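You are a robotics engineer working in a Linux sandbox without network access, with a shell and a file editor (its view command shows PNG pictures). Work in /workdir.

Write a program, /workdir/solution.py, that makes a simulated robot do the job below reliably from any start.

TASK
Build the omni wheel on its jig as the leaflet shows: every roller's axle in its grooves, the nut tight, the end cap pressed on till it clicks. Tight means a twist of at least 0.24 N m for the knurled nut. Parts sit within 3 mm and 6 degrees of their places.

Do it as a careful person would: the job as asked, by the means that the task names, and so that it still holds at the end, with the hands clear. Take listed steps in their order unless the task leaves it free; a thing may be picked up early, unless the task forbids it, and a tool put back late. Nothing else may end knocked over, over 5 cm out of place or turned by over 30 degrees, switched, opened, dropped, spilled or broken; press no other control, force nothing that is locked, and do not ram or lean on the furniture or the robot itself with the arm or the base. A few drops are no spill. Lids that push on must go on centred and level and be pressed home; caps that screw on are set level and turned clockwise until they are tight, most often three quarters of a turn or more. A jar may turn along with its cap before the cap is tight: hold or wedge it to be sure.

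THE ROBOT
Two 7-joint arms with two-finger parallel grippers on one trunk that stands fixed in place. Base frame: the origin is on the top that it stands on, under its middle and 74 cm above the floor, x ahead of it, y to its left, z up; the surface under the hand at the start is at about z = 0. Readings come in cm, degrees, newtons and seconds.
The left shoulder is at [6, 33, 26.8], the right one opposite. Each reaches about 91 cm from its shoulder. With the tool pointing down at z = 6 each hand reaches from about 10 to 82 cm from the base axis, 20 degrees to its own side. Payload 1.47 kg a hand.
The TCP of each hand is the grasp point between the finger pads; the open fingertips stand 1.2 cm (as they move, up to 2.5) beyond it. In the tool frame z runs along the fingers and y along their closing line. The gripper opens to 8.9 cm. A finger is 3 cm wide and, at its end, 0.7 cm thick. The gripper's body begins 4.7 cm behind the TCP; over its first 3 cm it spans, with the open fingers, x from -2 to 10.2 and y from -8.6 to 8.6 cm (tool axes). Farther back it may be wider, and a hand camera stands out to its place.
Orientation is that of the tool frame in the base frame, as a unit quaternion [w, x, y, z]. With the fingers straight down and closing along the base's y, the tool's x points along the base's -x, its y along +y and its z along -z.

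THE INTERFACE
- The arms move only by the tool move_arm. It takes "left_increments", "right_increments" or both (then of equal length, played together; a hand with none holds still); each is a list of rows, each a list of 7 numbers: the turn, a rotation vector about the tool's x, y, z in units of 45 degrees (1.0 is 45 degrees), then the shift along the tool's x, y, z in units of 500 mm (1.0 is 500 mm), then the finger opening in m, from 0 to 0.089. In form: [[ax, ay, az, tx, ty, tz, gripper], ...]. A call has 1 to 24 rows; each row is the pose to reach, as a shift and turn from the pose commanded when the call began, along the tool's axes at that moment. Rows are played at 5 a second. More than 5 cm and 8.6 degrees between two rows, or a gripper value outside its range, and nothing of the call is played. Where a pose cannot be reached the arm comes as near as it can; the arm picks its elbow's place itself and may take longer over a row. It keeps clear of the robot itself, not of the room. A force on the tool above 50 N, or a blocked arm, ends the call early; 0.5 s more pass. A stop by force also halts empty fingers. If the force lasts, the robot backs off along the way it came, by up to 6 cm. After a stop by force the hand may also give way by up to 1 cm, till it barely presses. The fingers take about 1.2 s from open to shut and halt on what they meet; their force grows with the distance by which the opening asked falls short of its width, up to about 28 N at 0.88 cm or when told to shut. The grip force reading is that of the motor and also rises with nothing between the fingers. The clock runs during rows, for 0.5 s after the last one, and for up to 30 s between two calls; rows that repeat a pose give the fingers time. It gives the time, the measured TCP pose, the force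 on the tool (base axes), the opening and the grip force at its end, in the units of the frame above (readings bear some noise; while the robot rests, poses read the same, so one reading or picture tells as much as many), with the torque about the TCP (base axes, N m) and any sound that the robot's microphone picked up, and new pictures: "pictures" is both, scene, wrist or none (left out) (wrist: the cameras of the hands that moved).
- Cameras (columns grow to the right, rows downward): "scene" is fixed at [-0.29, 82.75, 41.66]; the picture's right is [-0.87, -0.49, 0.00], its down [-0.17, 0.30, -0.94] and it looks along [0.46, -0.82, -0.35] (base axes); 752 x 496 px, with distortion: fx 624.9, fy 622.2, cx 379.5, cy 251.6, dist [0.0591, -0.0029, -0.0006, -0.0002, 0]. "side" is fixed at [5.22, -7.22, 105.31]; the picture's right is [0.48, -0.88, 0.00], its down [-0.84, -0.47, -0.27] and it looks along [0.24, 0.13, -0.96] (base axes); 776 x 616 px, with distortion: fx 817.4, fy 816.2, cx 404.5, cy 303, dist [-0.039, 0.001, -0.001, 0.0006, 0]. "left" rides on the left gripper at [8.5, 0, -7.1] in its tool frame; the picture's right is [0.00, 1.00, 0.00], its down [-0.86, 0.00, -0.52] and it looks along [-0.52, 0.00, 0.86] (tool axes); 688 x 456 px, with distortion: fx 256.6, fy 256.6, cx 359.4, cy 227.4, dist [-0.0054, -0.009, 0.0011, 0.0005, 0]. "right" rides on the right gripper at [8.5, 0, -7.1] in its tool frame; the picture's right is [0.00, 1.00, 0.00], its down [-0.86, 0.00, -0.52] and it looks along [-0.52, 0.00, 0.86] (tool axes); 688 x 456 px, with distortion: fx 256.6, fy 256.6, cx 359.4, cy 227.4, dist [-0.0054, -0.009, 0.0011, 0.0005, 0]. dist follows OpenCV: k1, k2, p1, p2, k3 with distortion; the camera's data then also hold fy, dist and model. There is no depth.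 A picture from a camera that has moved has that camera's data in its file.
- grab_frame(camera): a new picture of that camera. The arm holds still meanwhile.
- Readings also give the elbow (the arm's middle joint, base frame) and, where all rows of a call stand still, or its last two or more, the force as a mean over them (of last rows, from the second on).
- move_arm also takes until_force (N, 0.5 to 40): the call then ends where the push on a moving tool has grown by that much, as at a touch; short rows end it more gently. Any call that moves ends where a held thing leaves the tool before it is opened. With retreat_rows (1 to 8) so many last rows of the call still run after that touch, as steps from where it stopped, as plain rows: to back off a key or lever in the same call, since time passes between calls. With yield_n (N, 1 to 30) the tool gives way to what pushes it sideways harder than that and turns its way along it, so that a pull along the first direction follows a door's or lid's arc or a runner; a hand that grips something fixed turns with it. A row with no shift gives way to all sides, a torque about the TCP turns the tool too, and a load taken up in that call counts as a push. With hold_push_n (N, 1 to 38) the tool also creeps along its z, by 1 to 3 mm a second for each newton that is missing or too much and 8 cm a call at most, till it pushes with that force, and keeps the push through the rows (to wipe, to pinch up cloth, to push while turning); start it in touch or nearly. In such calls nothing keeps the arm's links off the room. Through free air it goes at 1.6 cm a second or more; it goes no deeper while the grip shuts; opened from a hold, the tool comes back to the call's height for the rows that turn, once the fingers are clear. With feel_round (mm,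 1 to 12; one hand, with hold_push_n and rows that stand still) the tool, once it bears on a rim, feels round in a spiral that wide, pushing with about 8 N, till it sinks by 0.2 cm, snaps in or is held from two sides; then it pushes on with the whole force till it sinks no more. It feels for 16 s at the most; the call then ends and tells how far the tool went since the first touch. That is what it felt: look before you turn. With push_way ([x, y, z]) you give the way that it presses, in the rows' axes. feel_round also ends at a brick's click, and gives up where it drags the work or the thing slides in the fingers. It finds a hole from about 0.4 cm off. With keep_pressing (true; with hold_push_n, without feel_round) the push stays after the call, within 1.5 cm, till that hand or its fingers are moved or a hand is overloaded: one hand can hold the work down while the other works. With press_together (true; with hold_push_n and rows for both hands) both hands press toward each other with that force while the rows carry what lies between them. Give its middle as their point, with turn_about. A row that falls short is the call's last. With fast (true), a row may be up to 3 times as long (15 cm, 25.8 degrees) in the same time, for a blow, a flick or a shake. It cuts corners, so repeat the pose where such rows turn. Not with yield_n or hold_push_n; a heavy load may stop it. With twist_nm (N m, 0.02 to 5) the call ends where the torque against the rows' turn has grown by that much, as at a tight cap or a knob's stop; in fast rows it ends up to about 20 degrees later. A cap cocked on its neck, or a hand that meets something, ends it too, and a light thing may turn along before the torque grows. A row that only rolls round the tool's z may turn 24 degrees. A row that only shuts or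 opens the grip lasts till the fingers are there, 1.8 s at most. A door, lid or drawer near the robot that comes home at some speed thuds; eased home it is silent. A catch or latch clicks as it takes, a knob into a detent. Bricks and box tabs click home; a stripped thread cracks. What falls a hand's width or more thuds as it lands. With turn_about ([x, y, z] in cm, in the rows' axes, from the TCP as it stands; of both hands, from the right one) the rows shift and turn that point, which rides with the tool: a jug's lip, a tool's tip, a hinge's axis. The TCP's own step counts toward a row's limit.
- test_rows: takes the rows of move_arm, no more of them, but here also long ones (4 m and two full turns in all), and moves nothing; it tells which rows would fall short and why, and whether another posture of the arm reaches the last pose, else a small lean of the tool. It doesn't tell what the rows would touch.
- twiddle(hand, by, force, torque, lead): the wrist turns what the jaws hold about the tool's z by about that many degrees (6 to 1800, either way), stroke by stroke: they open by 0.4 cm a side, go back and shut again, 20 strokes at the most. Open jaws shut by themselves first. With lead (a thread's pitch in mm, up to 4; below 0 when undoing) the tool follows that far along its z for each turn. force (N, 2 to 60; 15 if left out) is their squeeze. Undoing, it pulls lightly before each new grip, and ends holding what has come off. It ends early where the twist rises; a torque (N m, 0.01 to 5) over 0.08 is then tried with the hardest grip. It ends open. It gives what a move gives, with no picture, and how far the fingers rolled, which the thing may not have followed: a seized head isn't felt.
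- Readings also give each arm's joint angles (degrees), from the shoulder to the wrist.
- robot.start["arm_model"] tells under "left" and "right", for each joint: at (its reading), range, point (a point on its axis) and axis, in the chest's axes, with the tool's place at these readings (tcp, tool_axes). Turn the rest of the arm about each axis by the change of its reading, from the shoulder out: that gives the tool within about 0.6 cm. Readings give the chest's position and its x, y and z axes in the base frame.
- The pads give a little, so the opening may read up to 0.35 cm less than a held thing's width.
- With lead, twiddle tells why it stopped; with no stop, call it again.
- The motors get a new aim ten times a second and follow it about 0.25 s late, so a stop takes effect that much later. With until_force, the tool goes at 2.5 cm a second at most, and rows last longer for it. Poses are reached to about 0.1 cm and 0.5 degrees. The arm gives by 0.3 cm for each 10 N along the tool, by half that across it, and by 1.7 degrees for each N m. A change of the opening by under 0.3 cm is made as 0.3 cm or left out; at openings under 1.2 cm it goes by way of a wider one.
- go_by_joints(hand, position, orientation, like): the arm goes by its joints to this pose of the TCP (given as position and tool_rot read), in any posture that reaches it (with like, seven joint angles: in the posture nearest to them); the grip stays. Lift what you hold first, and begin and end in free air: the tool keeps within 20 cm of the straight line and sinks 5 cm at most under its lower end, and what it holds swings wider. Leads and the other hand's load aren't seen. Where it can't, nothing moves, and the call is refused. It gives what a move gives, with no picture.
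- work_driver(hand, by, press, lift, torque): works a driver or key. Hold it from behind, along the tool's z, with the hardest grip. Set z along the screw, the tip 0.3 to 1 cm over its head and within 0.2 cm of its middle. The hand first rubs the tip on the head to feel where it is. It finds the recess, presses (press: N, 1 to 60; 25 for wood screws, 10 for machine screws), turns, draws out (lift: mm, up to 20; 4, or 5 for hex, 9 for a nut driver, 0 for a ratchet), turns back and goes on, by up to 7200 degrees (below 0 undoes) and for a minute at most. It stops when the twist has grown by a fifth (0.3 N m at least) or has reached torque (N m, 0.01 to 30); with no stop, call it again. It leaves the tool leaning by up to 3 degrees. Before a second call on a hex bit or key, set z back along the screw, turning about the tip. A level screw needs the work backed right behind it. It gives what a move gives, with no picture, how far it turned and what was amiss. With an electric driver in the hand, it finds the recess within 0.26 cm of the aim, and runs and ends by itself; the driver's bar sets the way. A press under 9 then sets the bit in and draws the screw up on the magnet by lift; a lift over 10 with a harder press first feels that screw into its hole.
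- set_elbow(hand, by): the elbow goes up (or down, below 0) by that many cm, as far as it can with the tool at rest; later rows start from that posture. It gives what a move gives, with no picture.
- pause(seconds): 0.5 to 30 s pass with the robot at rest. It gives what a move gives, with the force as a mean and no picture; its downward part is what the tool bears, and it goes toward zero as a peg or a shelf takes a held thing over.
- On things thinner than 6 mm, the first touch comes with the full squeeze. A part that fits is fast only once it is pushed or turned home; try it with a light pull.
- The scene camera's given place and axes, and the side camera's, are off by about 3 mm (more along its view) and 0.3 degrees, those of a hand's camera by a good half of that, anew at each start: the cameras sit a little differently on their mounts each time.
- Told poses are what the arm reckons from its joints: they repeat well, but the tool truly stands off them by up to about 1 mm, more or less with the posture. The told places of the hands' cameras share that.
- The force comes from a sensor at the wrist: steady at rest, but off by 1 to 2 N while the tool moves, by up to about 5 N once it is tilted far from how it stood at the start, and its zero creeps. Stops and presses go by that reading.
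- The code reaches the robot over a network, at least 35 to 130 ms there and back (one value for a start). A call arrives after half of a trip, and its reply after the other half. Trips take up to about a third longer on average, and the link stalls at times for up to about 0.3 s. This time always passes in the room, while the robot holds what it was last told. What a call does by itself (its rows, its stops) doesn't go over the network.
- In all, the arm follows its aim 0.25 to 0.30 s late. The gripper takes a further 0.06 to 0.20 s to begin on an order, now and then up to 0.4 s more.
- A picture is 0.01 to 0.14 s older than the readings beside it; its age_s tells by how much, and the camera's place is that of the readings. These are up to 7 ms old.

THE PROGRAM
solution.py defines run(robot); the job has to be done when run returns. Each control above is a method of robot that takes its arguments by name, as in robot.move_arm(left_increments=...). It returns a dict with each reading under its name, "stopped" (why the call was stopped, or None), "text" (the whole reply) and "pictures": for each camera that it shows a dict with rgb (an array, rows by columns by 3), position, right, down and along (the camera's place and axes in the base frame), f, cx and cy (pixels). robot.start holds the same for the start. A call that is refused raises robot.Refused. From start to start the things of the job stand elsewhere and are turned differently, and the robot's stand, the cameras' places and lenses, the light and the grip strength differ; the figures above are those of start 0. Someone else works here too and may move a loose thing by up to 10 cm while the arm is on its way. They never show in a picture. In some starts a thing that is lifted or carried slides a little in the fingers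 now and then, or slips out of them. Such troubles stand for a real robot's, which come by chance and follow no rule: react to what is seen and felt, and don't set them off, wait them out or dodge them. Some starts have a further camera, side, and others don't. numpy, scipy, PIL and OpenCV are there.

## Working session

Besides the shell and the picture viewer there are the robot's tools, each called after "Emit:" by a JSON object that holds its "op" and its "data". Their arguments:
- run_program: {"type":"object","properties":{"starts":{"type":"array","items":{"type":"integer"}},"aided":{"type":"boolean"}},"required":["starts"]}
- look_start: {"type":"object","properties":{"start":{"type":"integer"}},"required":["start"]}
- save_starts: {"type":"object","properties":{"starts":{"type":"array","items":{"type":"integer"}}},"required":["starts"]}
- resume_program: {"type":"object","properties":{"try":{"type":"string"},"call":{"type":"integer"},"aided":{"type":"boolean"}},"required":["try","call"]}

Start 0 reads:
clock: 0.0
left_position: [40.81, 21.93, 28.82]
left_tool_rot: [0.0, 0.0, 1.0, -0.001]
left_force: [0.0, 0.0, 0.0]
left_wrist_torque: [0.0, 0.0, 0.0]
left_width: 8.89
left_gripper_force: 0.0
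left_joint angles: [76.6, -35.1, -46.3, 127.5, -25.0, 79.3, -139.0]
left_elbow: [6.5, 47.41, 52.91]
right_position: [38.11, -9.06, 29.45]
right_tool_rot: [0.0, 0.001, 1.0, 0.0]
right_force: [0.0, 0.0, 0.0]
right_wrist_torque: [0.0, 0.0, 0.0]
right_width: 8.89
right_gripper_force: 0.1
right_joint angles: [46.3, -15.3, -8.5, 121.6, -2.3, 73.5, -141.2]
right_elbow: [4.72, -35.5, 56.39]
chest position: [0.02, 0.0, 26.81]
chest axes: [[1.0, -0.0002, 0.0], [0.0002, 1.0, 0.0], [0.0, 0.0, 1.0]]
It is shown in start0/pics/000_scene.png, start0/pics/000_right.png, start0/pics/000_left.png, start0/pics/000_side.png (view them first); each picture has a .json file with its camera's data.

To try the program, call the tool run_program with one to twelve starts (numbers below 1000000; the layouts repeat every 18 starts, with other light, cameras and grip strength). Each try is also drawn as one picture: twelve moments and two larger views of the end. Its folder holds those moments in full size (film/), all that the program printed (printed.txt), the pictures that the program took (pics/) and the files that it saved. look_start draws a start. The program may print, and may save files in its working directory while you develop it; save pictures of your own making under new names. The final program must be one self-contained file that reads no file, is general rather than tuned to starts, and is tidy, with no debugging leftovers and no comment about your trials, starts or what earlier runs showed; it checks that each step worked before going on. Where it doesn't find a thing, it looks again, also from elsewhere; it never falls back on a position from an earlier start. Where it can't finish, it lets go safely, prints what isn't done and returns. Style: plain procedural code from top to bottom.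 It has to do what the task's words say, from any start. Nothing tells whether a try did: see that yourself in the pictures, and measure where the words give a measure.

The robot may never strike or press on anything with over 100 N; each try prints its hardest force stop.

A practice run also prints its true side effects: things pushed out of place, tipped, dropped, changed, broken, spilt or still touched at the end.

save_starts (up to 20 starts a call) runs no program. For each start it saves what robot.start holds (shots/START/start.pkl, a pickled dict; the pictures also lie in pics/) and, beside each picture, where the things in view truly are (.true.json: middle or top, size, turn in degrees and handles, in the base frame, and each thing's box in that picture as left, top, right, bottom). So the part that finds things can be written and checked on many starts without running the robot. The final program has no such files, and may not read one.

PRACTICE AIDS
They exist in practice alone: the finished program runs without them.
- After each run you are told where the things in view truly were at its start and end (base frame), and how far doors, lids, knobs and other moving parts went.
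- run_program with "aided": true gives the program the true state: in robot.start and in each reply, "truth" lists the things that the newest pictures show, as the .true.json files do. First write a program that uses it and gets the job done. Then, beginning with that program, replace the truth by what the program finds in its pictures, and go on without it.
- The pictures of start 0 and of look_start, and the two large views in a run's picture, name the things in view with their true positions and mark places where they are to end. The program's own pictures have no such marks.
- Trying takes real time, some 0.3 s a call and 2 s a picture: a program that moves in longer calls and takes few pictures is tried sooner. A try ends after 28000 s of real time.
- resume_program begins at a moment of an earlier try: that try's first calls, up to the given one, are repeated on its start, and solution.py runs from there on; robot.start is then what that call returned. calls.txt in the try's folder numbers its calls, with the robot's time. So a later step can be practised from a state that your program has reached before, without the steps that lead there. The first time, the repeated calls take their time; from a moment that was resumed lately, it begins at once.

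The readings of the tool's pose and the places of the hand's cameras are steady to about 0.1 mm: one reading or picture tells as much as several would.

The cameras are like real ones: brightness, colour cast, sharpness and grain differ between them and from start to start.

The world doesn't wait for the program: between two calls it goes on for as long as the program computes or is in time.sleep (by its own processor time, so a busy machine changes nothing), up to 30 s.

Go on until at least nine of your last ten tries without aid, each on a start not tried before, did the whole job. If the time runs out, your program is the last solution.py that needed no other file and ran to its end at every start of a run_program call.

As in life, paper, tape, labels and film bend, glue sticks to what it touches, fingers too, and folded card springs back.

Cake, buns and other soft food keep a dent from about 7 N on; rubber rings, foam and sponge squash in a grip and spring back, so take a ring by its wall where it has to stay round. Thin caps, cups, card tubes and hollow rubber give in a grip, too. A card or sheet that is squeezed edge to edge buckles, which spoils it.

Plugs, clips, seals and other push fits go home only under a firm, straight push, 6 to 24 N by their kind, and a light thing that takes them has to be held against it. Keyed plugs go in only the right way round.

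```bash
cd /workdir; ls -laR . | head -60; cat start0/pics/*.json
```

```text
.:
total 16
drwxr-xr-x  4 agent agent 4096 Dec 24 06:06 .
drwxr-xr-x 22 root  root  4096 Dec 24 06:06 ..
drwxr-xr-x  2 agent agent 4096 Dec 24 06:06 pics
drwxr-xr-x  3 agent agent 4096 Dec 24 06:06 start0

./pics:
total 8
drwxr-xr-x 2 agent agent 4096 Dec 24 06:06 .
drwxr-xr-x 4 agent agent 4096 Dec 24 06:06 ..

./start0:
total 12
drwxr-xr-x 3 agent agent 4096 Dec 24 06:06 .
drwxr-xr-x 4 agent agent 4096 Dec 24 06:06 ..
drwxr-xr-x 2 agent agent 4096 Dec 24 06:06 pics

./start0/pics:
total 2164
drwxr-xr-x 2 agent agent   4096 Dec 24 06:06 .
drwxr-xr-x 3 agent agent   4096 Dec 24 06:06 ..
-rw-r--r-- 1 agent agent    272 Jan  1  1970 000_left.json
-rw-r--r-- 1 agent agent 460903 Jan  1  1970 000_left.png
-rw-r--r-- 1 agent agent    270 Jan  1  1970 000_right.json
-rw-r--r-- 1 agent agent 391684 Jan  1  1970 000_right.png
-rw-r--r-- 1 agent agent    276 Jan  1  1970 000_scene.json
-rw-r--r-- 1 agent agent 576729 Jan  1  1970 000_scene.png
-rw-r--r-- 1 agent agent    270 Jan  1  1970 000_side.json
-rw-r--r-- 1 agent agent 756624 Jan  1  1970 000_side.png
{"position": [32.41, 21.92, 35.86], "right": [-0.0006, 1.0, -0.0009], "down": [0.8556, 0.0009, 0.5178], "along": [0.5178, -0.0004, -0.8556], "f": 256.6, "cx": 359.4, "cy": 227.4, "fy": 256.6, "dist": [-0.0054, -0.009, 0.0011, 0.0005, 0], "model": "radial", "age_s": 0.037}{"position": [29.54, -9.04, 36.48], "right": [0.0012, 1.0, 0.0006], "down": [0.8564, -0.0014, 0.5164], "along": [0.5164, -0.0001, -0.8564], "f": 256.6, "cx": 359.4, "cy": 227.4, "fy": 256.6, "dist": [-0.0054, -0.009, 0.0011, 0.0005, 0], "model": "radial", "age_s": 0.03}{"position": [-0.29, 82.75, 41.66], "right": [-0.8714, -0.4907, 0.0], "down": [-0.1709, 0.3035, -0.9374], "along":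 [0.4599, -0.8168, -0.3483], "f": 624.9, "cx": 379.5, "cy": 251.6, "fy": 622.2, "dist": [0.0591, -0.0029, -0.0006, -0.0002, 0], "model": "radial", "age_s": 0.096}{"position": [5.22, -7.22, 105.31], "right": [0.4841, -0.875, 0.0], "down": [-0.8427, -0.4662, -0.2691], "along": [0.2354, 0.1303, -0.9631], "f": 817.4, "cx": 404.5, "cy": 303.0, "fy": 816.2, "dist": [-0.039, 0.001, -0.001, 0.0006, 0], "model": "radial", "age_s": 0.064}
```

View /workdir/start0/pics/000_scene.png

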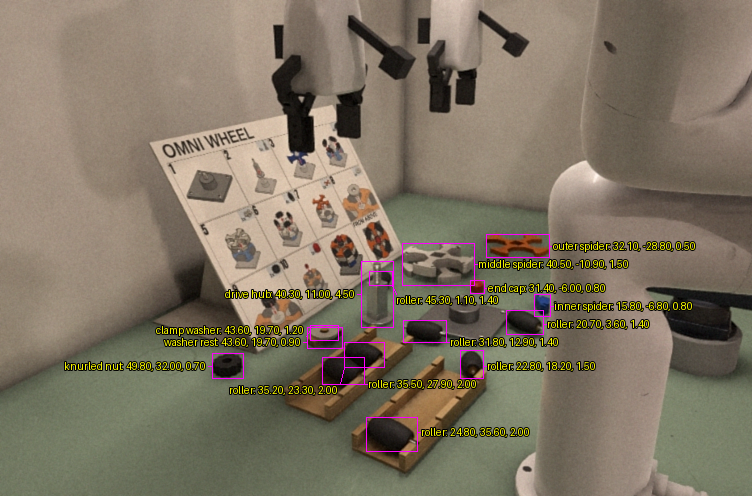

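View /workdir/start0/pics/000_right.png

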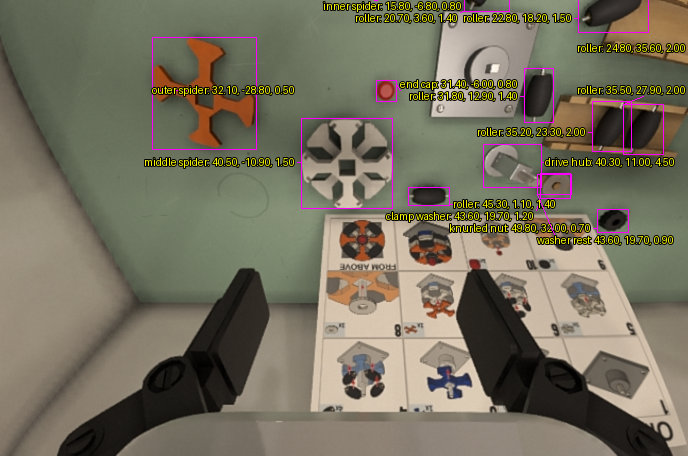

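View /workdir/start0/pics/000_left.png

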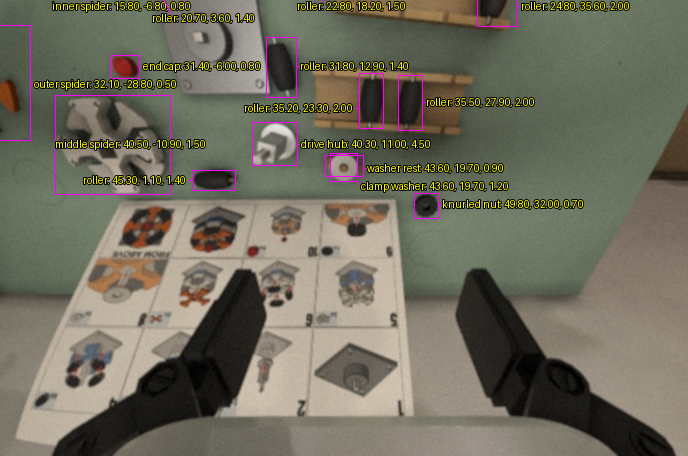

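View /workdir/start0/pics/000_side.png

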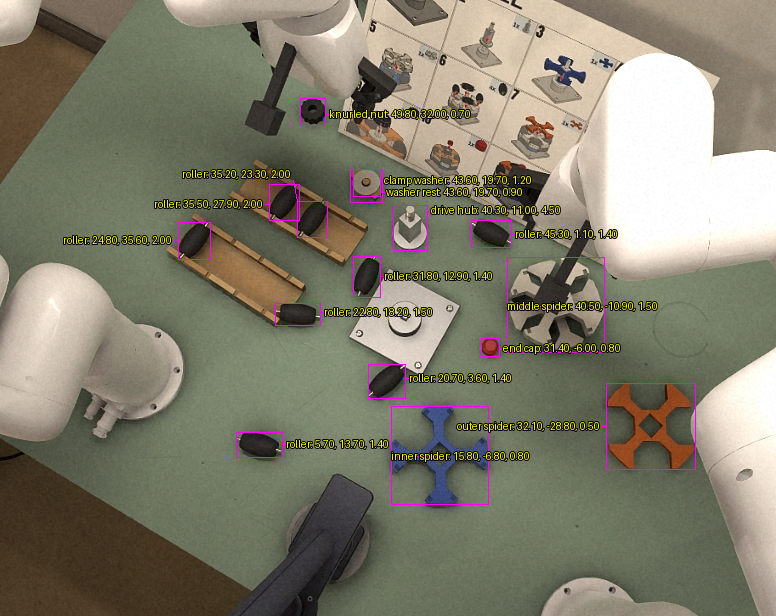

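Emit:
{"op": "save_starts", "data": {"starts": [0,1,2,3,4,5,6,7,8,9,10,11,12,13,14,15,16,17]}}

```text
shots/0: start.pkl, pics/000_scene.true.json, pics/000_right.true.json, pics/000_left.true.json, pics/000_side.true.json
shots/1: start.pkl, pics/000_scene.true.json, pics/000_right.true.json, pics/000_left.true.json, pics/000_side.true.json
shots/2: start.pkl, pics/000_scene.true.json, pics/000_right.true.json, pics/000_left.true.json, pics/000_side.true.json
shots/3: start.pkl, pics/000_scene.true.json, pics/000_right.true.json, pics/000_left.true.json, pics/000_side.true.json
shots/4: start.pkl, pics/000_scene.true.json, pics/000_right.true.json, pics/000_left.true.json, pics/000_side.true.json
shots/5: start.pkl, pics/000_scene.true.json, pics/000_right.true.json, pics/000_left.true.json, pics/000_side.true.json
shots/6: start.pkl, pics/000_scene.true.json, pics/000_right.true.json, pics/000_left.true.json, pics/000_side.true.json
shots/7: start.pkl, pics/000_scene.true.json, pics/000_right.true.json, pics/000_left.true.json, pics/000_side.true.json
shots/8: start.pkl, pics/000_scene.true.json, pics/000_right.true.json, pics/000_left.true.json, pics/000_side.true.json
shots/9: start.pkl, pics/000_scene.true.json, pics/000_right.true.json, pics/000_left.true.json, pics/000_side.true.json
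shots/10: start.pkl, pics/000_scene.true.json, pics/000_right.true.json, pics/000_left.true.json, pics/000_side.true.json
shots/11: start.pkl, pics/000_scene.true.json, pics/000_right.true.json, pics/000_left.true.json, pics/000_side.true.json
shots/12: start.pkl, pics/000_scene.true.json, pics/000_right.true.json, pics/000_left.true.json, pics/000_side.true.json
shots/13: start.pkl, pics/000_scene.true.json, pics/000_right.true.json, pics/000_left.true.json, pics/000_side.true.json
shots/14: start.pkl, pics/000_scene.true.json, pics/000_right.true.json, pics/000_left.true.json, pics/000_side.true.json
shots/15: start.pkl, pics/000_scene.true.json, pics/000_right.true.json, pics/000_left.true.json, pics/000_side.true.json
shots/16: start.pkl, pics/000_scene.true.json, pics/000_right.true.json, pics/000_left.true.json, pics/000_side.true.json
shots/17: start.pkl, pics/000_scene.true.json, pics/000_right.true.json, pics/000_left.true.json, pics/000_side.true.json
```

```bash
cd /workdir; ls shots shots/0 shots/0/pics; cat shots/0/pics/000_side.true.json; nproc; free -g; python3 -c "import cv2,scipy,numpy,sys;print(cv2.__version__,scipy.__version__,numpy.__version__,sys.version)"; pip list 2>/dev/null
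```

```text
shots:
0
1
10
11
12
13
14
15
16
17
2
3
4
5
6
7
8
9

shots/0:
pics
start.pkl

shots/0/pics:
000_left.json
000_left.png
000_left.true.json
000_right.json
000_right.png
000_right.true.json
000_scene.json
000_scene.png
000_scene.true.json
000_side.json
000_side.png
000_side.true.json
{"time_s": 0.0, "things": [{"name": "drive hub", "centre": [40.3, 11.0, 4.5], "size": [4.7, 4.7, 9.1], "yaw": -108.0, "tilt": 0, "foot_top_z": [0.0, 9.1], "box": [393, 205, 427, 250]}, {"name": "inner spider", "centre": [15.8, -6.8, 0.8], "size": [10.8, 10.8, 1.7], "yaw": -14.0, "tilt": 0, "foot_top_z": [0.0, 1.7], "box": [391, 406, 488, 504]}, {"name": "middle spider", "centre": [40.5, -10.9, 1.5], "size": [12.2, 12.2, 2.9], "yaw": -90.0, "tilt": 0, "foot_top_z": [0.0, 2.9], "box": [507, 257, 604, 352]}, {"name": "outer spider", "centre": [32.1, -28.8, 0.5], "size": [12.2, 12.2, 0.9], "yaw": -17.0, "tilt": 0, "foot_top_z": [0.0, 0.9], "box": [606, 383, 695, 469]}, {"name": "clamp washer", "centre": [43.6, 19.7, 1.2], "size": [3.8, 3.8, 0.4], "yaw": -107.0, "tilt": 0, "foot_top_z": [1.0, 1.4], "box": [353, 169, 380, 196]}, {"name": "roller", "centre": [24.8, 35.6, 2.0], "size": [2.8, 6.0, 2.7], "yaw": -95.0, "tilt": 0, "foot_top_z": [0.6, 3.3], "box": [178, 222, 210, 259]}, {"name": "roller", "centre": [22.8, 18.2, 1.5], "size": [2.8, 6.0, 2.7], "yaw": 19.0, "tilt": 28, "foot_top_z": [-0.9, 3.9], "box": [275, 303, 320, 325]}, {"name": "roller", "centre": [5.7, 13.7, 1.4], "size": [2.8, 6.0, 2.7], "yaw": 14.0, "tilt": 0, "foot_top_z": [0.0, 2.7], "box": [236, 432, 282, 457]}, {"name": "roller", "centre": [45.3, 1.1, 1.4], "size": [2.8, 6.0, 2.7], "yaw": 1.0, "tilt": 0, "foot_top_z": [0.0, 2.7], "box": [471, 220, 511, 247]}, {"name": "roller", "centre": [31.8, 12.9, 1.4], "size": [2.8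, 6.0, 2.7], "yaw": 98.0, "tilt": 0, "foot_top_z": [0.0, 2.7], "box": [353, 256, 380, 297]}, {"name": "roller", "centre": [35.5, 27.9, 2.0], "size": [2.8, 6.0, 2.7], "yaw": -93.0, "tilt": 0, "foot_top_z": [0.6, 3.3], "box": [269, 184, 299, 220]}, {"name": "roller", "centre": [35.2, 23.3, 2.0], "size": [2.8, 6.0, 2.7], "yaw": -93.0, "tilt": 0, "foot_top_z": [0.6, 3.3], "box": [297, 201, 327, 237]}, {"name": "roller", "centre": [20.7, 3.6, 1.4], "size": [2.8, 6.0, 2.7], "yaw": 70.0, "tilt": 0, "foot_top_z": [0.0, 2.7], "box": [368, 364, 405, 398]}, {"name": "knurled nut", "centre": [49.8, 32.0, 0.7], "size": [3.4, 3.4, 1.4], "yaw": -73.0, "tilt": 0, "foot_top_z": [0.0, 1.4], "box": [300, 98, 325, 125]}, {"name": "end cap", "centre": [31.4, -6.0, 0.8], "size": [2.2, 2.2, 1.6], "yaw": -104.0, "tilt": 0, "foot_top_z": [0.0, 1.6], "box": [481, 338, 499, 356]}, {"name": "washer rest", "centre": [43.6, 19.7, 0.9], "size": [5.0, 1.6, 1.7], "yaw": -107.0, "tilt": 0, "foot_top_z": [0.0, 1.7], "box": [350, 169, 382, 202]}]}2
               total        used        free      shared  buff/cache   available
Mem:               3           0           3           0           0           3
Swap:              0           0           0
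4.12.0 1.16.1 2.3.5 3.13.15 (main, Aug  5 2026, 12:25:43) [GCC 15.3.0]
```

```bash
cd /workdir; python3 -c "
import pickle,numpy as np
s=pickle.load(open('shots/0/start.pkl','rb'))
for k,v in s.items():
    if k=='pictures':
        for c,p in v.items():
            print(c,{kk:(vv.shape if kk=='rgb' else vv) for kk,vv in p.items()})
    else: print(k,':',v)
"
python3 -c "
import json,glob
for i in range(18):
    th={}
    for c in ['scene','left','right','side']:
        try: d=json.load(open(f'shots/{i}/pics/000_{c}.true.json'))
        except Exception as e: print('no',c); continue
        for t in d['things']: th[(t['name'],tuple(t['centre']))]=t
    print('---',i)
    for k,t in sorted(th.items()): print('  ',t['name'],t['centre'],t['size'],t['yaw'],t['tilt'],{a:b for a,b in t.items() if a not in ('name','centre','size','yaw','tilt','box','foot_top_z')})
" | head -150
```

```text
stopped : None
text : clock: 0.0
left_position: [40.81, 21.93, 28.82]
left_tool_rot: [0.0, 0.0, 1.0, -0.001]
left_force: [0.0, 0.0, 0.0]
left_wrist_torque: [0.0, 0.0, 0.0]
left_width: 8.89
left_gripper_force: 0.0
left_joint angles: [76.6, -35.1, -46.3, 127.5, -25.0, 79.3, -139.0]
left_elbow: [6.5, 47.41, 52.91]
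right_position: [38.11, -9.06, 29.45]
right_tool_rot: [0.0, 0.001, 1.0, 0.0]
right_force: [0.0, 0.0, 0.0]
right_wrist_torque: [0.0, 0.0, 0.0]
right_width: 8.89
right_gripper_force: 0.1
right_joint angles: [46.3, -15.3, -8.5, 121.6, -2.3, 73.5, -141.2]
right_elbow: [4.72, -35.5, 56.39]
chest position: [0.02, 0.0, 26.81]
chest axes: [[1.0, -0.0002, 0.0], [0.0002, 1.0, 0.0], [0.0, 0.0, 1.0]]
clock : 0.0
left_position : [40.81, 21.93, 28.82]
left_tool_rot : [0.0, 0.0, 1.0, -0.001]
left_force : [0.0, 0.0, 0.0]
left_wrist_torque : [0.0, 0.0, 0.0]
left_width : 8.89
left_gripper_force : 0.0
left_joint angles : [76.6, -35.1, -46.3, 127.5, -25.0, 79.3, -139.0]
left_elbow : [6.5, 47.41, 52.91]
right_position : [38.11, -9.06, 29.45]
right_tool_rot : [0.0, 0.001, 1.0, 0.0]
right_force : [0.0, 0.0, 0.0]
right_wrist_torque : [0.0, 0.0, 0.0]
right_width : 8.89
right_gripper_force : 0.1
right_joint angles : [46.3, -15.3, -8.5, 121.6, -2.3, 73.5, -141.2]
right_elbow : [4.72, -35.5, 56.39]
chest position : [0.02, 0.0, 26.81]
chest axes : [[1.0, -0.0002, 0.0], [0.0002, 1.0, 0.0], [0.0, 0.0, 1.0]]
scene {'position': array([-0.29, 82.75, 41.66]), 'right': array([-0.8714, -0.4907,  0.    ]), 'down': array([-0.1709,  0.3035, -0.9374]), 'along': array([ 0.4599, -0.8168, -0.3483]), 'f': 624.9, 'cx': 379.5, 'cy': 251.6, 'fy': 622.2, 'dist': array([ 0.0591, -0.0029, -0.0006, -0.0002,  0.    ]), 'model': 'radial', 'age_s': 0.096, 'rgb': (496, 752, 3)}
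right {'position': array([29.54, -9.04, 36.48]), 'right': array([1.2e-03, 1.0e+00, 6.0e-04]), 'down': array([ 0.8564, -0.0014,  0.5164]), 'along': array([ 5.164e-01, -1.000e-04, -8.564e-01]), 'f': 256.6, 'cx': 359.4, 'cy': 227.4, 'fy': 256.6, 'dist': array([-0.0054, -0.009 ,  0.0011,  0.0005,  0.    ]), 'model': 'radial', 'age_s': 0.03, 'rgb': (456, 688, 3)}
left {'position': array([32.41, 21.92, 35.86]), 'right': array([-6.e-04,  1.e+00, -9.e-04]), 'down': array([0.8556, 0.0009, 0.5178]), 'along': array([ 5.178e-01, -4.000e-04, -8.556e-01]), 'f': 256.6, 'cx': 359.4, 'cy': 227.4, 'fy': 256.6, 'dist': array([-0.0054, -0.009 ,  0.0011,  0.0005,  0.    ]), 'model': 'radial', 'age_s': 0.037, 'rgb': (456, 688, 3)}
side {'position': array([  5.22,  -7.22, 105.31]), 'right': array([ 0.4841, -0.875 ,  0.    ]), 'down': array([-0.8427, -0.4662, -0.2691]), 'along': array([ 0.2354,  0.1303, -0.9631]), 'f': 817.4, 'cx': 404.5, 'cy': 303.0, 'fy': 816.2, 'dist': array([-0.039 ,  0.001 , -0.001 ,  0.0006,  0.    ]), 'model': 'radial', 'age_s': 0.064, 'rgb': (616, 776, 3)}
arm_model : {'left': {'at': [76.61, -35.05, -46.3, 127.5, -24.97, 79.34, -139.05], 'range': [[-175.0, 175.0], [-116.0, 118.0], [-175.0, 175.0], [-3.0, 181.0], [-175.0, 175.0], [-95.0, 178.0], [-175.0, 175.0]], 'point': [[6.0, 33.0, 0.0], [6.0, 33.0, 0.0], [2.1, 49.37, 23.99], [6.48, 47.36, 26.07], [35.04, 26.94, 26.69], [35.04, 26.94, 26.69], [40.8, 21.95, 17.0]], 'axis': [[0.0, 0.0, -1.0], [0.9728, 0.2316, 0.0], [0.133, -0.5587, -0.8186], [0.535, 0.7358, -0.4152], [-0.7429, 0.6438, 0.1836], [0.6548, 0.7558, -0.0003], [-0.0009, 0.0012, 1.0]], 'slides': [False, False, False, False, False, False, False], 'tcp': [40.81, 21.94, 2.02], 'tool_axes': [[-1.0, -0.0008, -0.0009], [-0.0008, 1.0, -0.0012], [0.0009, -0.0012, -1.0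]]}, 'right': {'at': [46.27, -15.3, -8.46, 121.65, -2.29, 73.51, -141.18], 'range': [[-175.0, 175.0], [-116.0, 118.0], [-175.0, 175.0], [-3.0, 181.0], [-175.0, 175.0], [-95.0, 178.0], [-175.0, 175.0]], 'point': [[6.0, -33.0, 0.0], [6.0, -33.0, 0.0], [0.66, -38.59, 28.27], [4.68, -35.5, 29.64], [32.2, -13.81, 27.34], [32.2, -13.81, 27.34], [38.12, -9.05, 17.63]], 'axis': [[0.0, 0.0, 1.0], [-0.7226, 0.6913, 0.0], [-0.1824, -0.1906, 0.9646], [-0.6166, 0.7863, 0.0388], [0.7476, 0.6003, -0.284], [-0.626, 0.7798, 0.0005], [-0.0003, 0.0003, -1.0]], 'slides': [False, False, False, False, False, False, False], 'tcp': [38.11, -9.04, 2.65], 'tool_axes': [[-1.0, 0.0011, 0.0003], [0.0011, 1.0, 0.0003], [-0.0003, 0.0003, -1.0]]}}
--- 0
   clamp washer [43.6, 19.7, 1.2] [3.8, 3.8, 0.4] -107.0 0 {}
   drive hub [40.3, 11.0, 4.5] [4.7, 4.7, 9.1] -108.0 0 {}
   end cap [31.4, -6.0, 0.8] [2.2, 2.2, 1.6] -104.0 0 {}
   inner spider [15.8, -6.8, 0.8] [10.8, 10.8, 1.7] -14.0 0 {}
   knurled nut [49.8, 32.0, 0.7] [3.4, 3.4, 1.4] -73.0 0 {}
   middle spider [40.5, -10.9, 1.5] [12.2, 12.2, 2.9] -90.0 0 {}
   outer spider [32.1, -28.8, 0.5] [12.2, 12.2, 0.9] -17.0 0 {}
   roller [5.7, 13.7, 1.4] [2.8, 6.0, 2.7] 14.0 0 {}
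   roller [20.7, 3.6, 1.4] [2.8, 6.0, 2.7] 70.0 0 {}
   roller [22.8, 18.2, 1.5] [2.8, 6.0, 2.7] 19.0 28 {}
   roller [24.8, 35.6, 2.0] [2.8, 6.0, 2.7] -95.0 0 {}
   roller [31.8, 12.9, 1.4] [2.8, 6.0, 2.7] 98.0 0 {}
   roller [35.2, 23.3, 2.0] [2.8, 6.0, 2.7] -93.0 0 {}
   roller [35.5, 27.9, 2.0] [2.8, 6.0, 2.7] -93.0 0 {}
   roller [45.3, 1.1, 1.4] [2.8, 6.0, 2.7] 1.0 0 {}
   washer rest [43.6, 19.7, 0.9] [5.0, 1.6, 1.7] -107.0 0 {}
--- 1
   clamp washer [45.1, 18.3, 1.2] [3.8, 3.8, 0.4] -82.0 0 {}
   drive hub [44.0, 10.7, 4.5] [4.7, 4.7, 9.1] -87.0 0 {}
   end cap [39.5, -2.3, 0.8] [2.2, 2.2, 1.6] 50.0 0 {}
   inner spider [22.5, -14.8, 0.8] [10.8, 10.8, 1.7] 34.0 0 {}
   knurled nut [42.7, 30.3, 0.7] [3.4, 3.4, 1.4] -119.0 0 {}
   leaflet [58.4, 0.5, 13.3] [42.0, 19.3, 26.5] -90.0 0 {}
   middle spider [40.9, -14.2, 1.5] [12.2, 12.2, 2.9] -91.0 0 {}
   outer spider [20.8, -31.8, 0.5] [12.2, 12.2, 0.9] -178.0 0 {}
   roller [8.8, 8.6, 1.4] [2.8, 6.0, 2.7] 12.0 0 {}
   roller [16.4, 0.9, 1.4] [2.8, 6.0, 2.7] -71.0 0 {}
   roller [24.7, 3.3, 2.2] [2.8, 6.0, 2.7] 96.0 0 {}
   roller [25.1, 12.3, 1.5] [2.8, 6.0, 2.7] 38.0 23 {}
   roller [25.3, 25.0, 2.0] [2.8, 6.0, 2.7] -90.0 0 {}
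   roller [25.3, 29.6, 2.0] [2.8, 6.0, 2.7] -90.0 0 {}
   roller [34.7, 29.7, 2.0] [2.8, 6.0, 2.7] -89.0 0 {}
   roller [36.0, 8.1, 1.4] [2.8, 6.0, 2.7] 147.0 0 {}
--- 2
   clamp washer [42.6, 22.9, 1.2] [3.8, 3.8, 0.4] -81.0 0 {}
   drive hub [12.4, 20.0, 4.5] [4.7, 4.7, 9.1] -24.0 0 {}
   end cap [39.7, 2.6, 0.8] [2.2, 2.2, 1.6] -81.0 0 {}
   inner spider [16.0, -11.0, 0.8] [10.8, 10.8, 1.7] -34.0 0 {}
   knurled nut [43.0, 35.2, 0.7] [3.4, 3.4, 1.4] -97.0 0 {}
   leaflet [58.4, 5.5, 13.3] [42.0, 19.3, 26.5] -90.0 0 {}
   middle spider [40.5, -9.5, 1.5] [12.2, 12.2, 2.9] -90.0 0 {}
   outer spider [24.8, -33.1, 0.5] [12.2, 12.2, 0.9] -27.0 0 {}
   roller [15.7, 12.5, 1.4] [2.8, 6.0, 2.7] 72.0 0 {}
   roller [22.0, 21.7, 2.0] [2.8, 6.0, 2.7] -87.0 0 {}
   roller [25.4, 9.8, 2.2] [2.8, 6.0, 2.7] 147.0 0 {}
   roller [33.6, 21.2, 2.0] [2.8, 6.0, 2.7] -98.0 0 {}
   roller [33.7, 2.5, 2.2] [2.8, 6.0, 2.7] 106.0 0 {}
   roller [34.8, 30.3, 2.0] [2.8, 6.0, 2.7] -98.0 0 {}
   roller [38.1, 14.1, 1.4] [2.8, 6.0, 2.7] 58.0 157 {}
   roller [42.8, 10.9, 1.4] [2.8, 6.0, 2.7] -169.0 0 {}
--- 3
   clamp washer [44.6, 19.2, 1.2] [3.8, 3.8, 0.4] -93.0 0 {}
   drive hub [42.2, 12.0, 4.5] [4.7, 4.7, 9.1] 8.0 0 {}
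   end cap [9.1, 15.2, 0.8] [2.2, 2.2, 1.6] 89.0 0 {}
   inner spider [19.2, -14.8, 0.8] [10.8, 10.8, 1.7] -87.0 0 {}
   knurled nut [44.4, 25.5, 0.7] [3.4, 3.4, 1.4] -89.0 0 {}
   leaflet [58.4, 5.5, 13.3] [42.0, 19.3, 26.5] -90.0 0 {}
   middle spider [38.1, -7.5, 1.5] [12.2, 12.2, 2.9] -75.0 0 {}
   outer spider [37.4, -28.8, 0.5] [12.2, 12.2, 0.9] -21.0 0 {}
   roller [14.9, -3.9, 1.4] [2.8, 6.0, 2.7] 62.0 0 {}
   roller [15.3, 13.9, 1.4] [2.8, 6.0, 2.7] -3.0 0 {}
   roller [21.2, -5.4, 1.4] [2.8, 6.0, 2.7] 57.0 126 {}
   roller [24.5, 23.7, 2.0] [2.8, 6.0, 2.7] -90.0 0 {}
   roller [24.5, 32.9, 2.0] [2.8, 6.0, 2.7] -90.0 0 {}
   roller [24.6, 13.5, 1.4] [2.8, 6.0, 2.7] -78.0 0 {}
   roller [34.3, 12.1, 1.8] [2.8, 6.0, 2.7] 177.0 23 {}
   roller [35.6, 31.2, 2.0] [2.8, 6.0, 2.7] -95.0 0 {}
--- 4
   clamp washer [41.7, 26.3, 1.2] [3.8, 3.8, 0.4] -85.0 0 {}
   drive hub [42.4, 18.7, 4.5] [4.7, 4.7, 9.1] -87.0 0 {}
   end cap [16.9, 6.5, 0.8] [2.2, 2.2, 1.6] 51.0 0 {}
   inner spider [26.3, -11.7, 0.8] [10.8, 10.8, 1.7] -93.0 0 {}
   knurled nut [41.2, 38.0, 0.7] [3.4, 3.4, 1.4] -88.0 0 {}
   leaflet [58.1, 5.0, 13.3] [42.0, 19.3, 26.5] -90.0 0 {}
   middle spider [40.5, -9.5, 1.5] [12.2, 12.2, 2.9] -90.0 0 {}
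   outer spider [18.9, -31.0, 0.5] [12.2, 12.2, 0.9] 81.0 0 {}
   roller [9.0, 16.2, 1.4] [2.8, 6.0, 2.7] -54.0 0 {}
   roller [16.5, 1.4, 1.4] [2.8, 6.0, 2.7] -77.0 0 {}
   roller [27.9, 10.4, 2.2] [2.8, 6.0, 2.7] 67.0 0 {}
   roller [33.6, -5.2, 1.4] [2.8, 6.0, 2.7] 99.0 69 {}
   roller [34.1, 31.9, 2.0] [2.8, 6.0, 2.7] -88.0 0 {}
   roller [34.3, 27.4, 2.0] [2.8, 6.0, 2.7] -88.0 0 {}
   roller [34.4, 22.8, 2.0] [2.8, 6.0, 2.7] -88.0 0 {}
   roller [37.1, 9.5, 1.4] [2.8, 6.0, 2.7] -125.0 0 {}
--- 5
   clamp washer [43.7, 21.6, 1.2] [3.8, 3.8, 0.4] -121.0 0 {}
   drive hub [16.4, 4.0, 4.5] [4.7, 4.7, 9.1] -76.0 0 {}
   end cap [19.8, -1.7, 0.8] [2.2, 2.2, 1.6] -17.0 0 {}
   inner spider [20.1, -14.0, 0.8] [10.8, 10.8, 1.7] 168.0 0 {}
   knurled nut [48.2, 33.1, 0.7] [3.4, 3.4, 1.4] -54.0 0 {}
   leaflet [58.4, 5.5, 13.3] [42.0, 19.3, 26.5] -90.0 0 {}
   middle spider [39.1, -13.6, 1.5] [12.2, 12.2, 2.9] -93.0 0 {}
   outer spider [34.1, -35.3, 0.5] [12.2, 12.2, 0.9] -95.0 0 {}
   roller [12.0, 22.8, 1.4] [2.8, 6.0, 2.7] 169.0 0 {}
   roller [16.3, 12.1, 1.4] [2.8, 6.0, 2.7] -127.0 0 {}
   roller [25.4, 31.4, 2.0] [2.8, 6.0, 2.7] -100.0 0 {}
   roller [26.2, 35.9, 2.0] [2.8, 6.0, 2.7] -100.0 0 {}
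   roller [29.3, -2.4, 1.4] [2.8, 6.0, 2.7] 150.0 5 {}
   roller [34.5, 32.9, 2.0] [2.8, 6.0, 2.7] -90.0 0 {}
   roller [39.5, 10.7, 1.4] [2.8, 6.0, 2.7] 15.0 0 {}
   roller [40.8, -0.7, 1.4] [2.8, 6.0, 2.7] 95.0 0 {}
--- 6
   clamp washer [44.8, 13.5, 1.2] [3.8, 3.8, 0.4] -78.0 0 {}
   drive hub [41.3, -7.1, 4.5] [4.7, 4.7, 9.1] 114.0 0 {}
   end cap [30.7, 2.8, 0.8] [2.2, 2.2, 1.6] -69.0 0 {}
   inner spider [10.4, -18.4, 0.8] [10.8, 10.8, 1.7] -94.0 0 {}
   knurled nut [42.4, -0.3, 0.7] [3.4, 3.4, 1.4] -176.0 0 {}
   middle spider [36.2, -20.0, 1.5] [12.2, 12.2, 2.9] -110.0 0 {}
   outer spider [32.7, -45.6, 0.5] [12.2, 12.2, 0.9] -10.0 0 {}
   roller [12.0, -4.5, 1.4] [2.8, 6.0, 2.7] 140.0 0 {}
   roller [14.4, 17.8, 1.4] [2.8, 6.0, 2.7] -78.0 0 {}
   roller [14.5, 3.0, 1.4] [2.8, 6.0, 2.7] -66.0 0 {}
   roller [24.5, 18.3, 2.0] [2.8, 6.0, 2.7] -90.0 0 {}
   roller [25.5, -9.0, 2.2] [2.8, 6.0, 2.7] 95.0 0 {}
   roller [33.2, 23.7, 2.0] [2.8, 6.0, 2.7] -87.0 0 {}
   roller [33.6, 14.5, 2.0] [2.8, 6.0, 2.7] -87.0 0 {}
   roller [36.8, 1.4, 1.4] [2.8, 6.0, 2.7] -15.0 0 {}
   roller holder [33.5, 16.8, 1.1] [18.4, 6.4, 2.2] -87.0 0 {}
--- 7
   clamp washer [42.8, 26.4, 1.2] [3.8, 3.8, 0.4] -101.0 0 {}
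   drive hub [39.7, 2.9, 4.5] [4.7, 4.7, 9.1] 81.0 0 {}
   end cap [44.7, -2.6, 0.8] [2.2, 2.2, 1.6] -95.0 0 {}
   inner spider [18.3, -5.5, 0.8] [10.8, 10.8, 1.7] -17.0 0 {}
   knurled nut [42.2, 34.9, 0.7] [3.4, 3.4, 1.4] -63.0 0 {}
   middle spider [40.0, -11.9, 1.5] [12.2, 12.2, 2.9] -88.0 0 {}
   outer spider [47.0, -28.8, 0.5] [12.2, 12.2, 0.9] -63.0 0 {}
   roller [6.8, 15.8, 1.4] [2.8, 6.0, 2.7] 111.0 0 {}
   roller [15.0, 6.0, 1.4] [2.8, 6.0, 2.7] -158.0 0 {}
   roller [22.3, 10.6, 1.7] [2.8, 6.0, 2.7] -93.0 22 {}
   roller [24.8, 25.2, 2.0] [2.8, 6.0, 2.7] -91.0 0 {}
   roller [24.9, 29.8, 2.0] [2.8, 6.0, 2.7] -91.0 0 {}
   roller [25.1, 12.8, 1.4] [2.8, 6.0, 2.7] -91.0 163 {}
   roller [32.5, 12.8, 1.4] [2.8, 6.0, 2.7] -101.0 0 {}
   roller [41.1, 13.1, 1.4] [2.8, 6.0, 2.7] 82.0 0 {}
   washer rest [42.8, 26.4, 0.9] [5.0, 1.6, 1.7] -101.0 0 {}
--- 8
   clamp washer [38.7, 9.0, 1.2] [3.8, 3.8, 0.4] -81.0 0 {}
   drive hub [38.4, -0.5, 4.5] [4.7, 4.7, 9.1] -89.0 0 {}
   end cap [39.9, -9.3, 0.8] [2.2, 2.2, 1.6] -138.0 0 {}
   inner spider [19.5, -25.0, 0.8] [10.8, 10.8, 1.7] -45.0 0 {}
   knurled nut [33.6, -6.9, 0.7] [3.4, 3.4, 1.4] 21.0 0 {}
   leaflet [53.0, -15.3, 13.3] [42.0, 19.3, 26.5] -90.0 0 {}
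   middle spider [35.3, -24.2, 1.5] [12.2, 12.2, 2.9] -88.0 0 {}
   outer spider [20.0, -44.1, 0.5] [12.2, 12.2, 0.9] 20.0 0 {}
   roller [7.0, -10.7, 1.4] [2.8, 6.0, 2.7] -113.0 0 {}
   roller [8.2, 9.5, 1.4] [2.8, 6.0, 2.7] -26.0 0 {}
   roller [9.4, -5.4, 1.4] [2.8, 6.0, 2.7] 152.0 22 {}
   roller [10.4, -0.5, 1.4] [2.8, 6.0, 2.7] -36.0 0 {}
   roller [21.9, 0.0, 1.4] [2.8, 6.0, 2.7] 102.0 0 {}Exception ignored on flushing sys.stdout:
BrokenPipeError: [Errno 32] Broken pipe
```

```bash
cd /workdir; python3 -c "
import cv2,numpy as np,os
for g in range(3):
    ims=[]
    for i in range(g*6,g*6+6):
        p=f'shots/{i}/pics/000_side.png'
        im=cv2.imread(p) if os.path.exists(p) else np.zeros((616,776,3),np.uint8)
        im=cv2.resize(im,(660,524)); cv2.putText(im,str(i),(10,30),0,1,(0,0,255),2)
        ims.append(im)
    cv2.imwrite(f'pics/side_{g}.png',np.vstack([np.hstack(ims[:3]),np.hstack(ims[3:])]))
"
```

```text
(no output)
```

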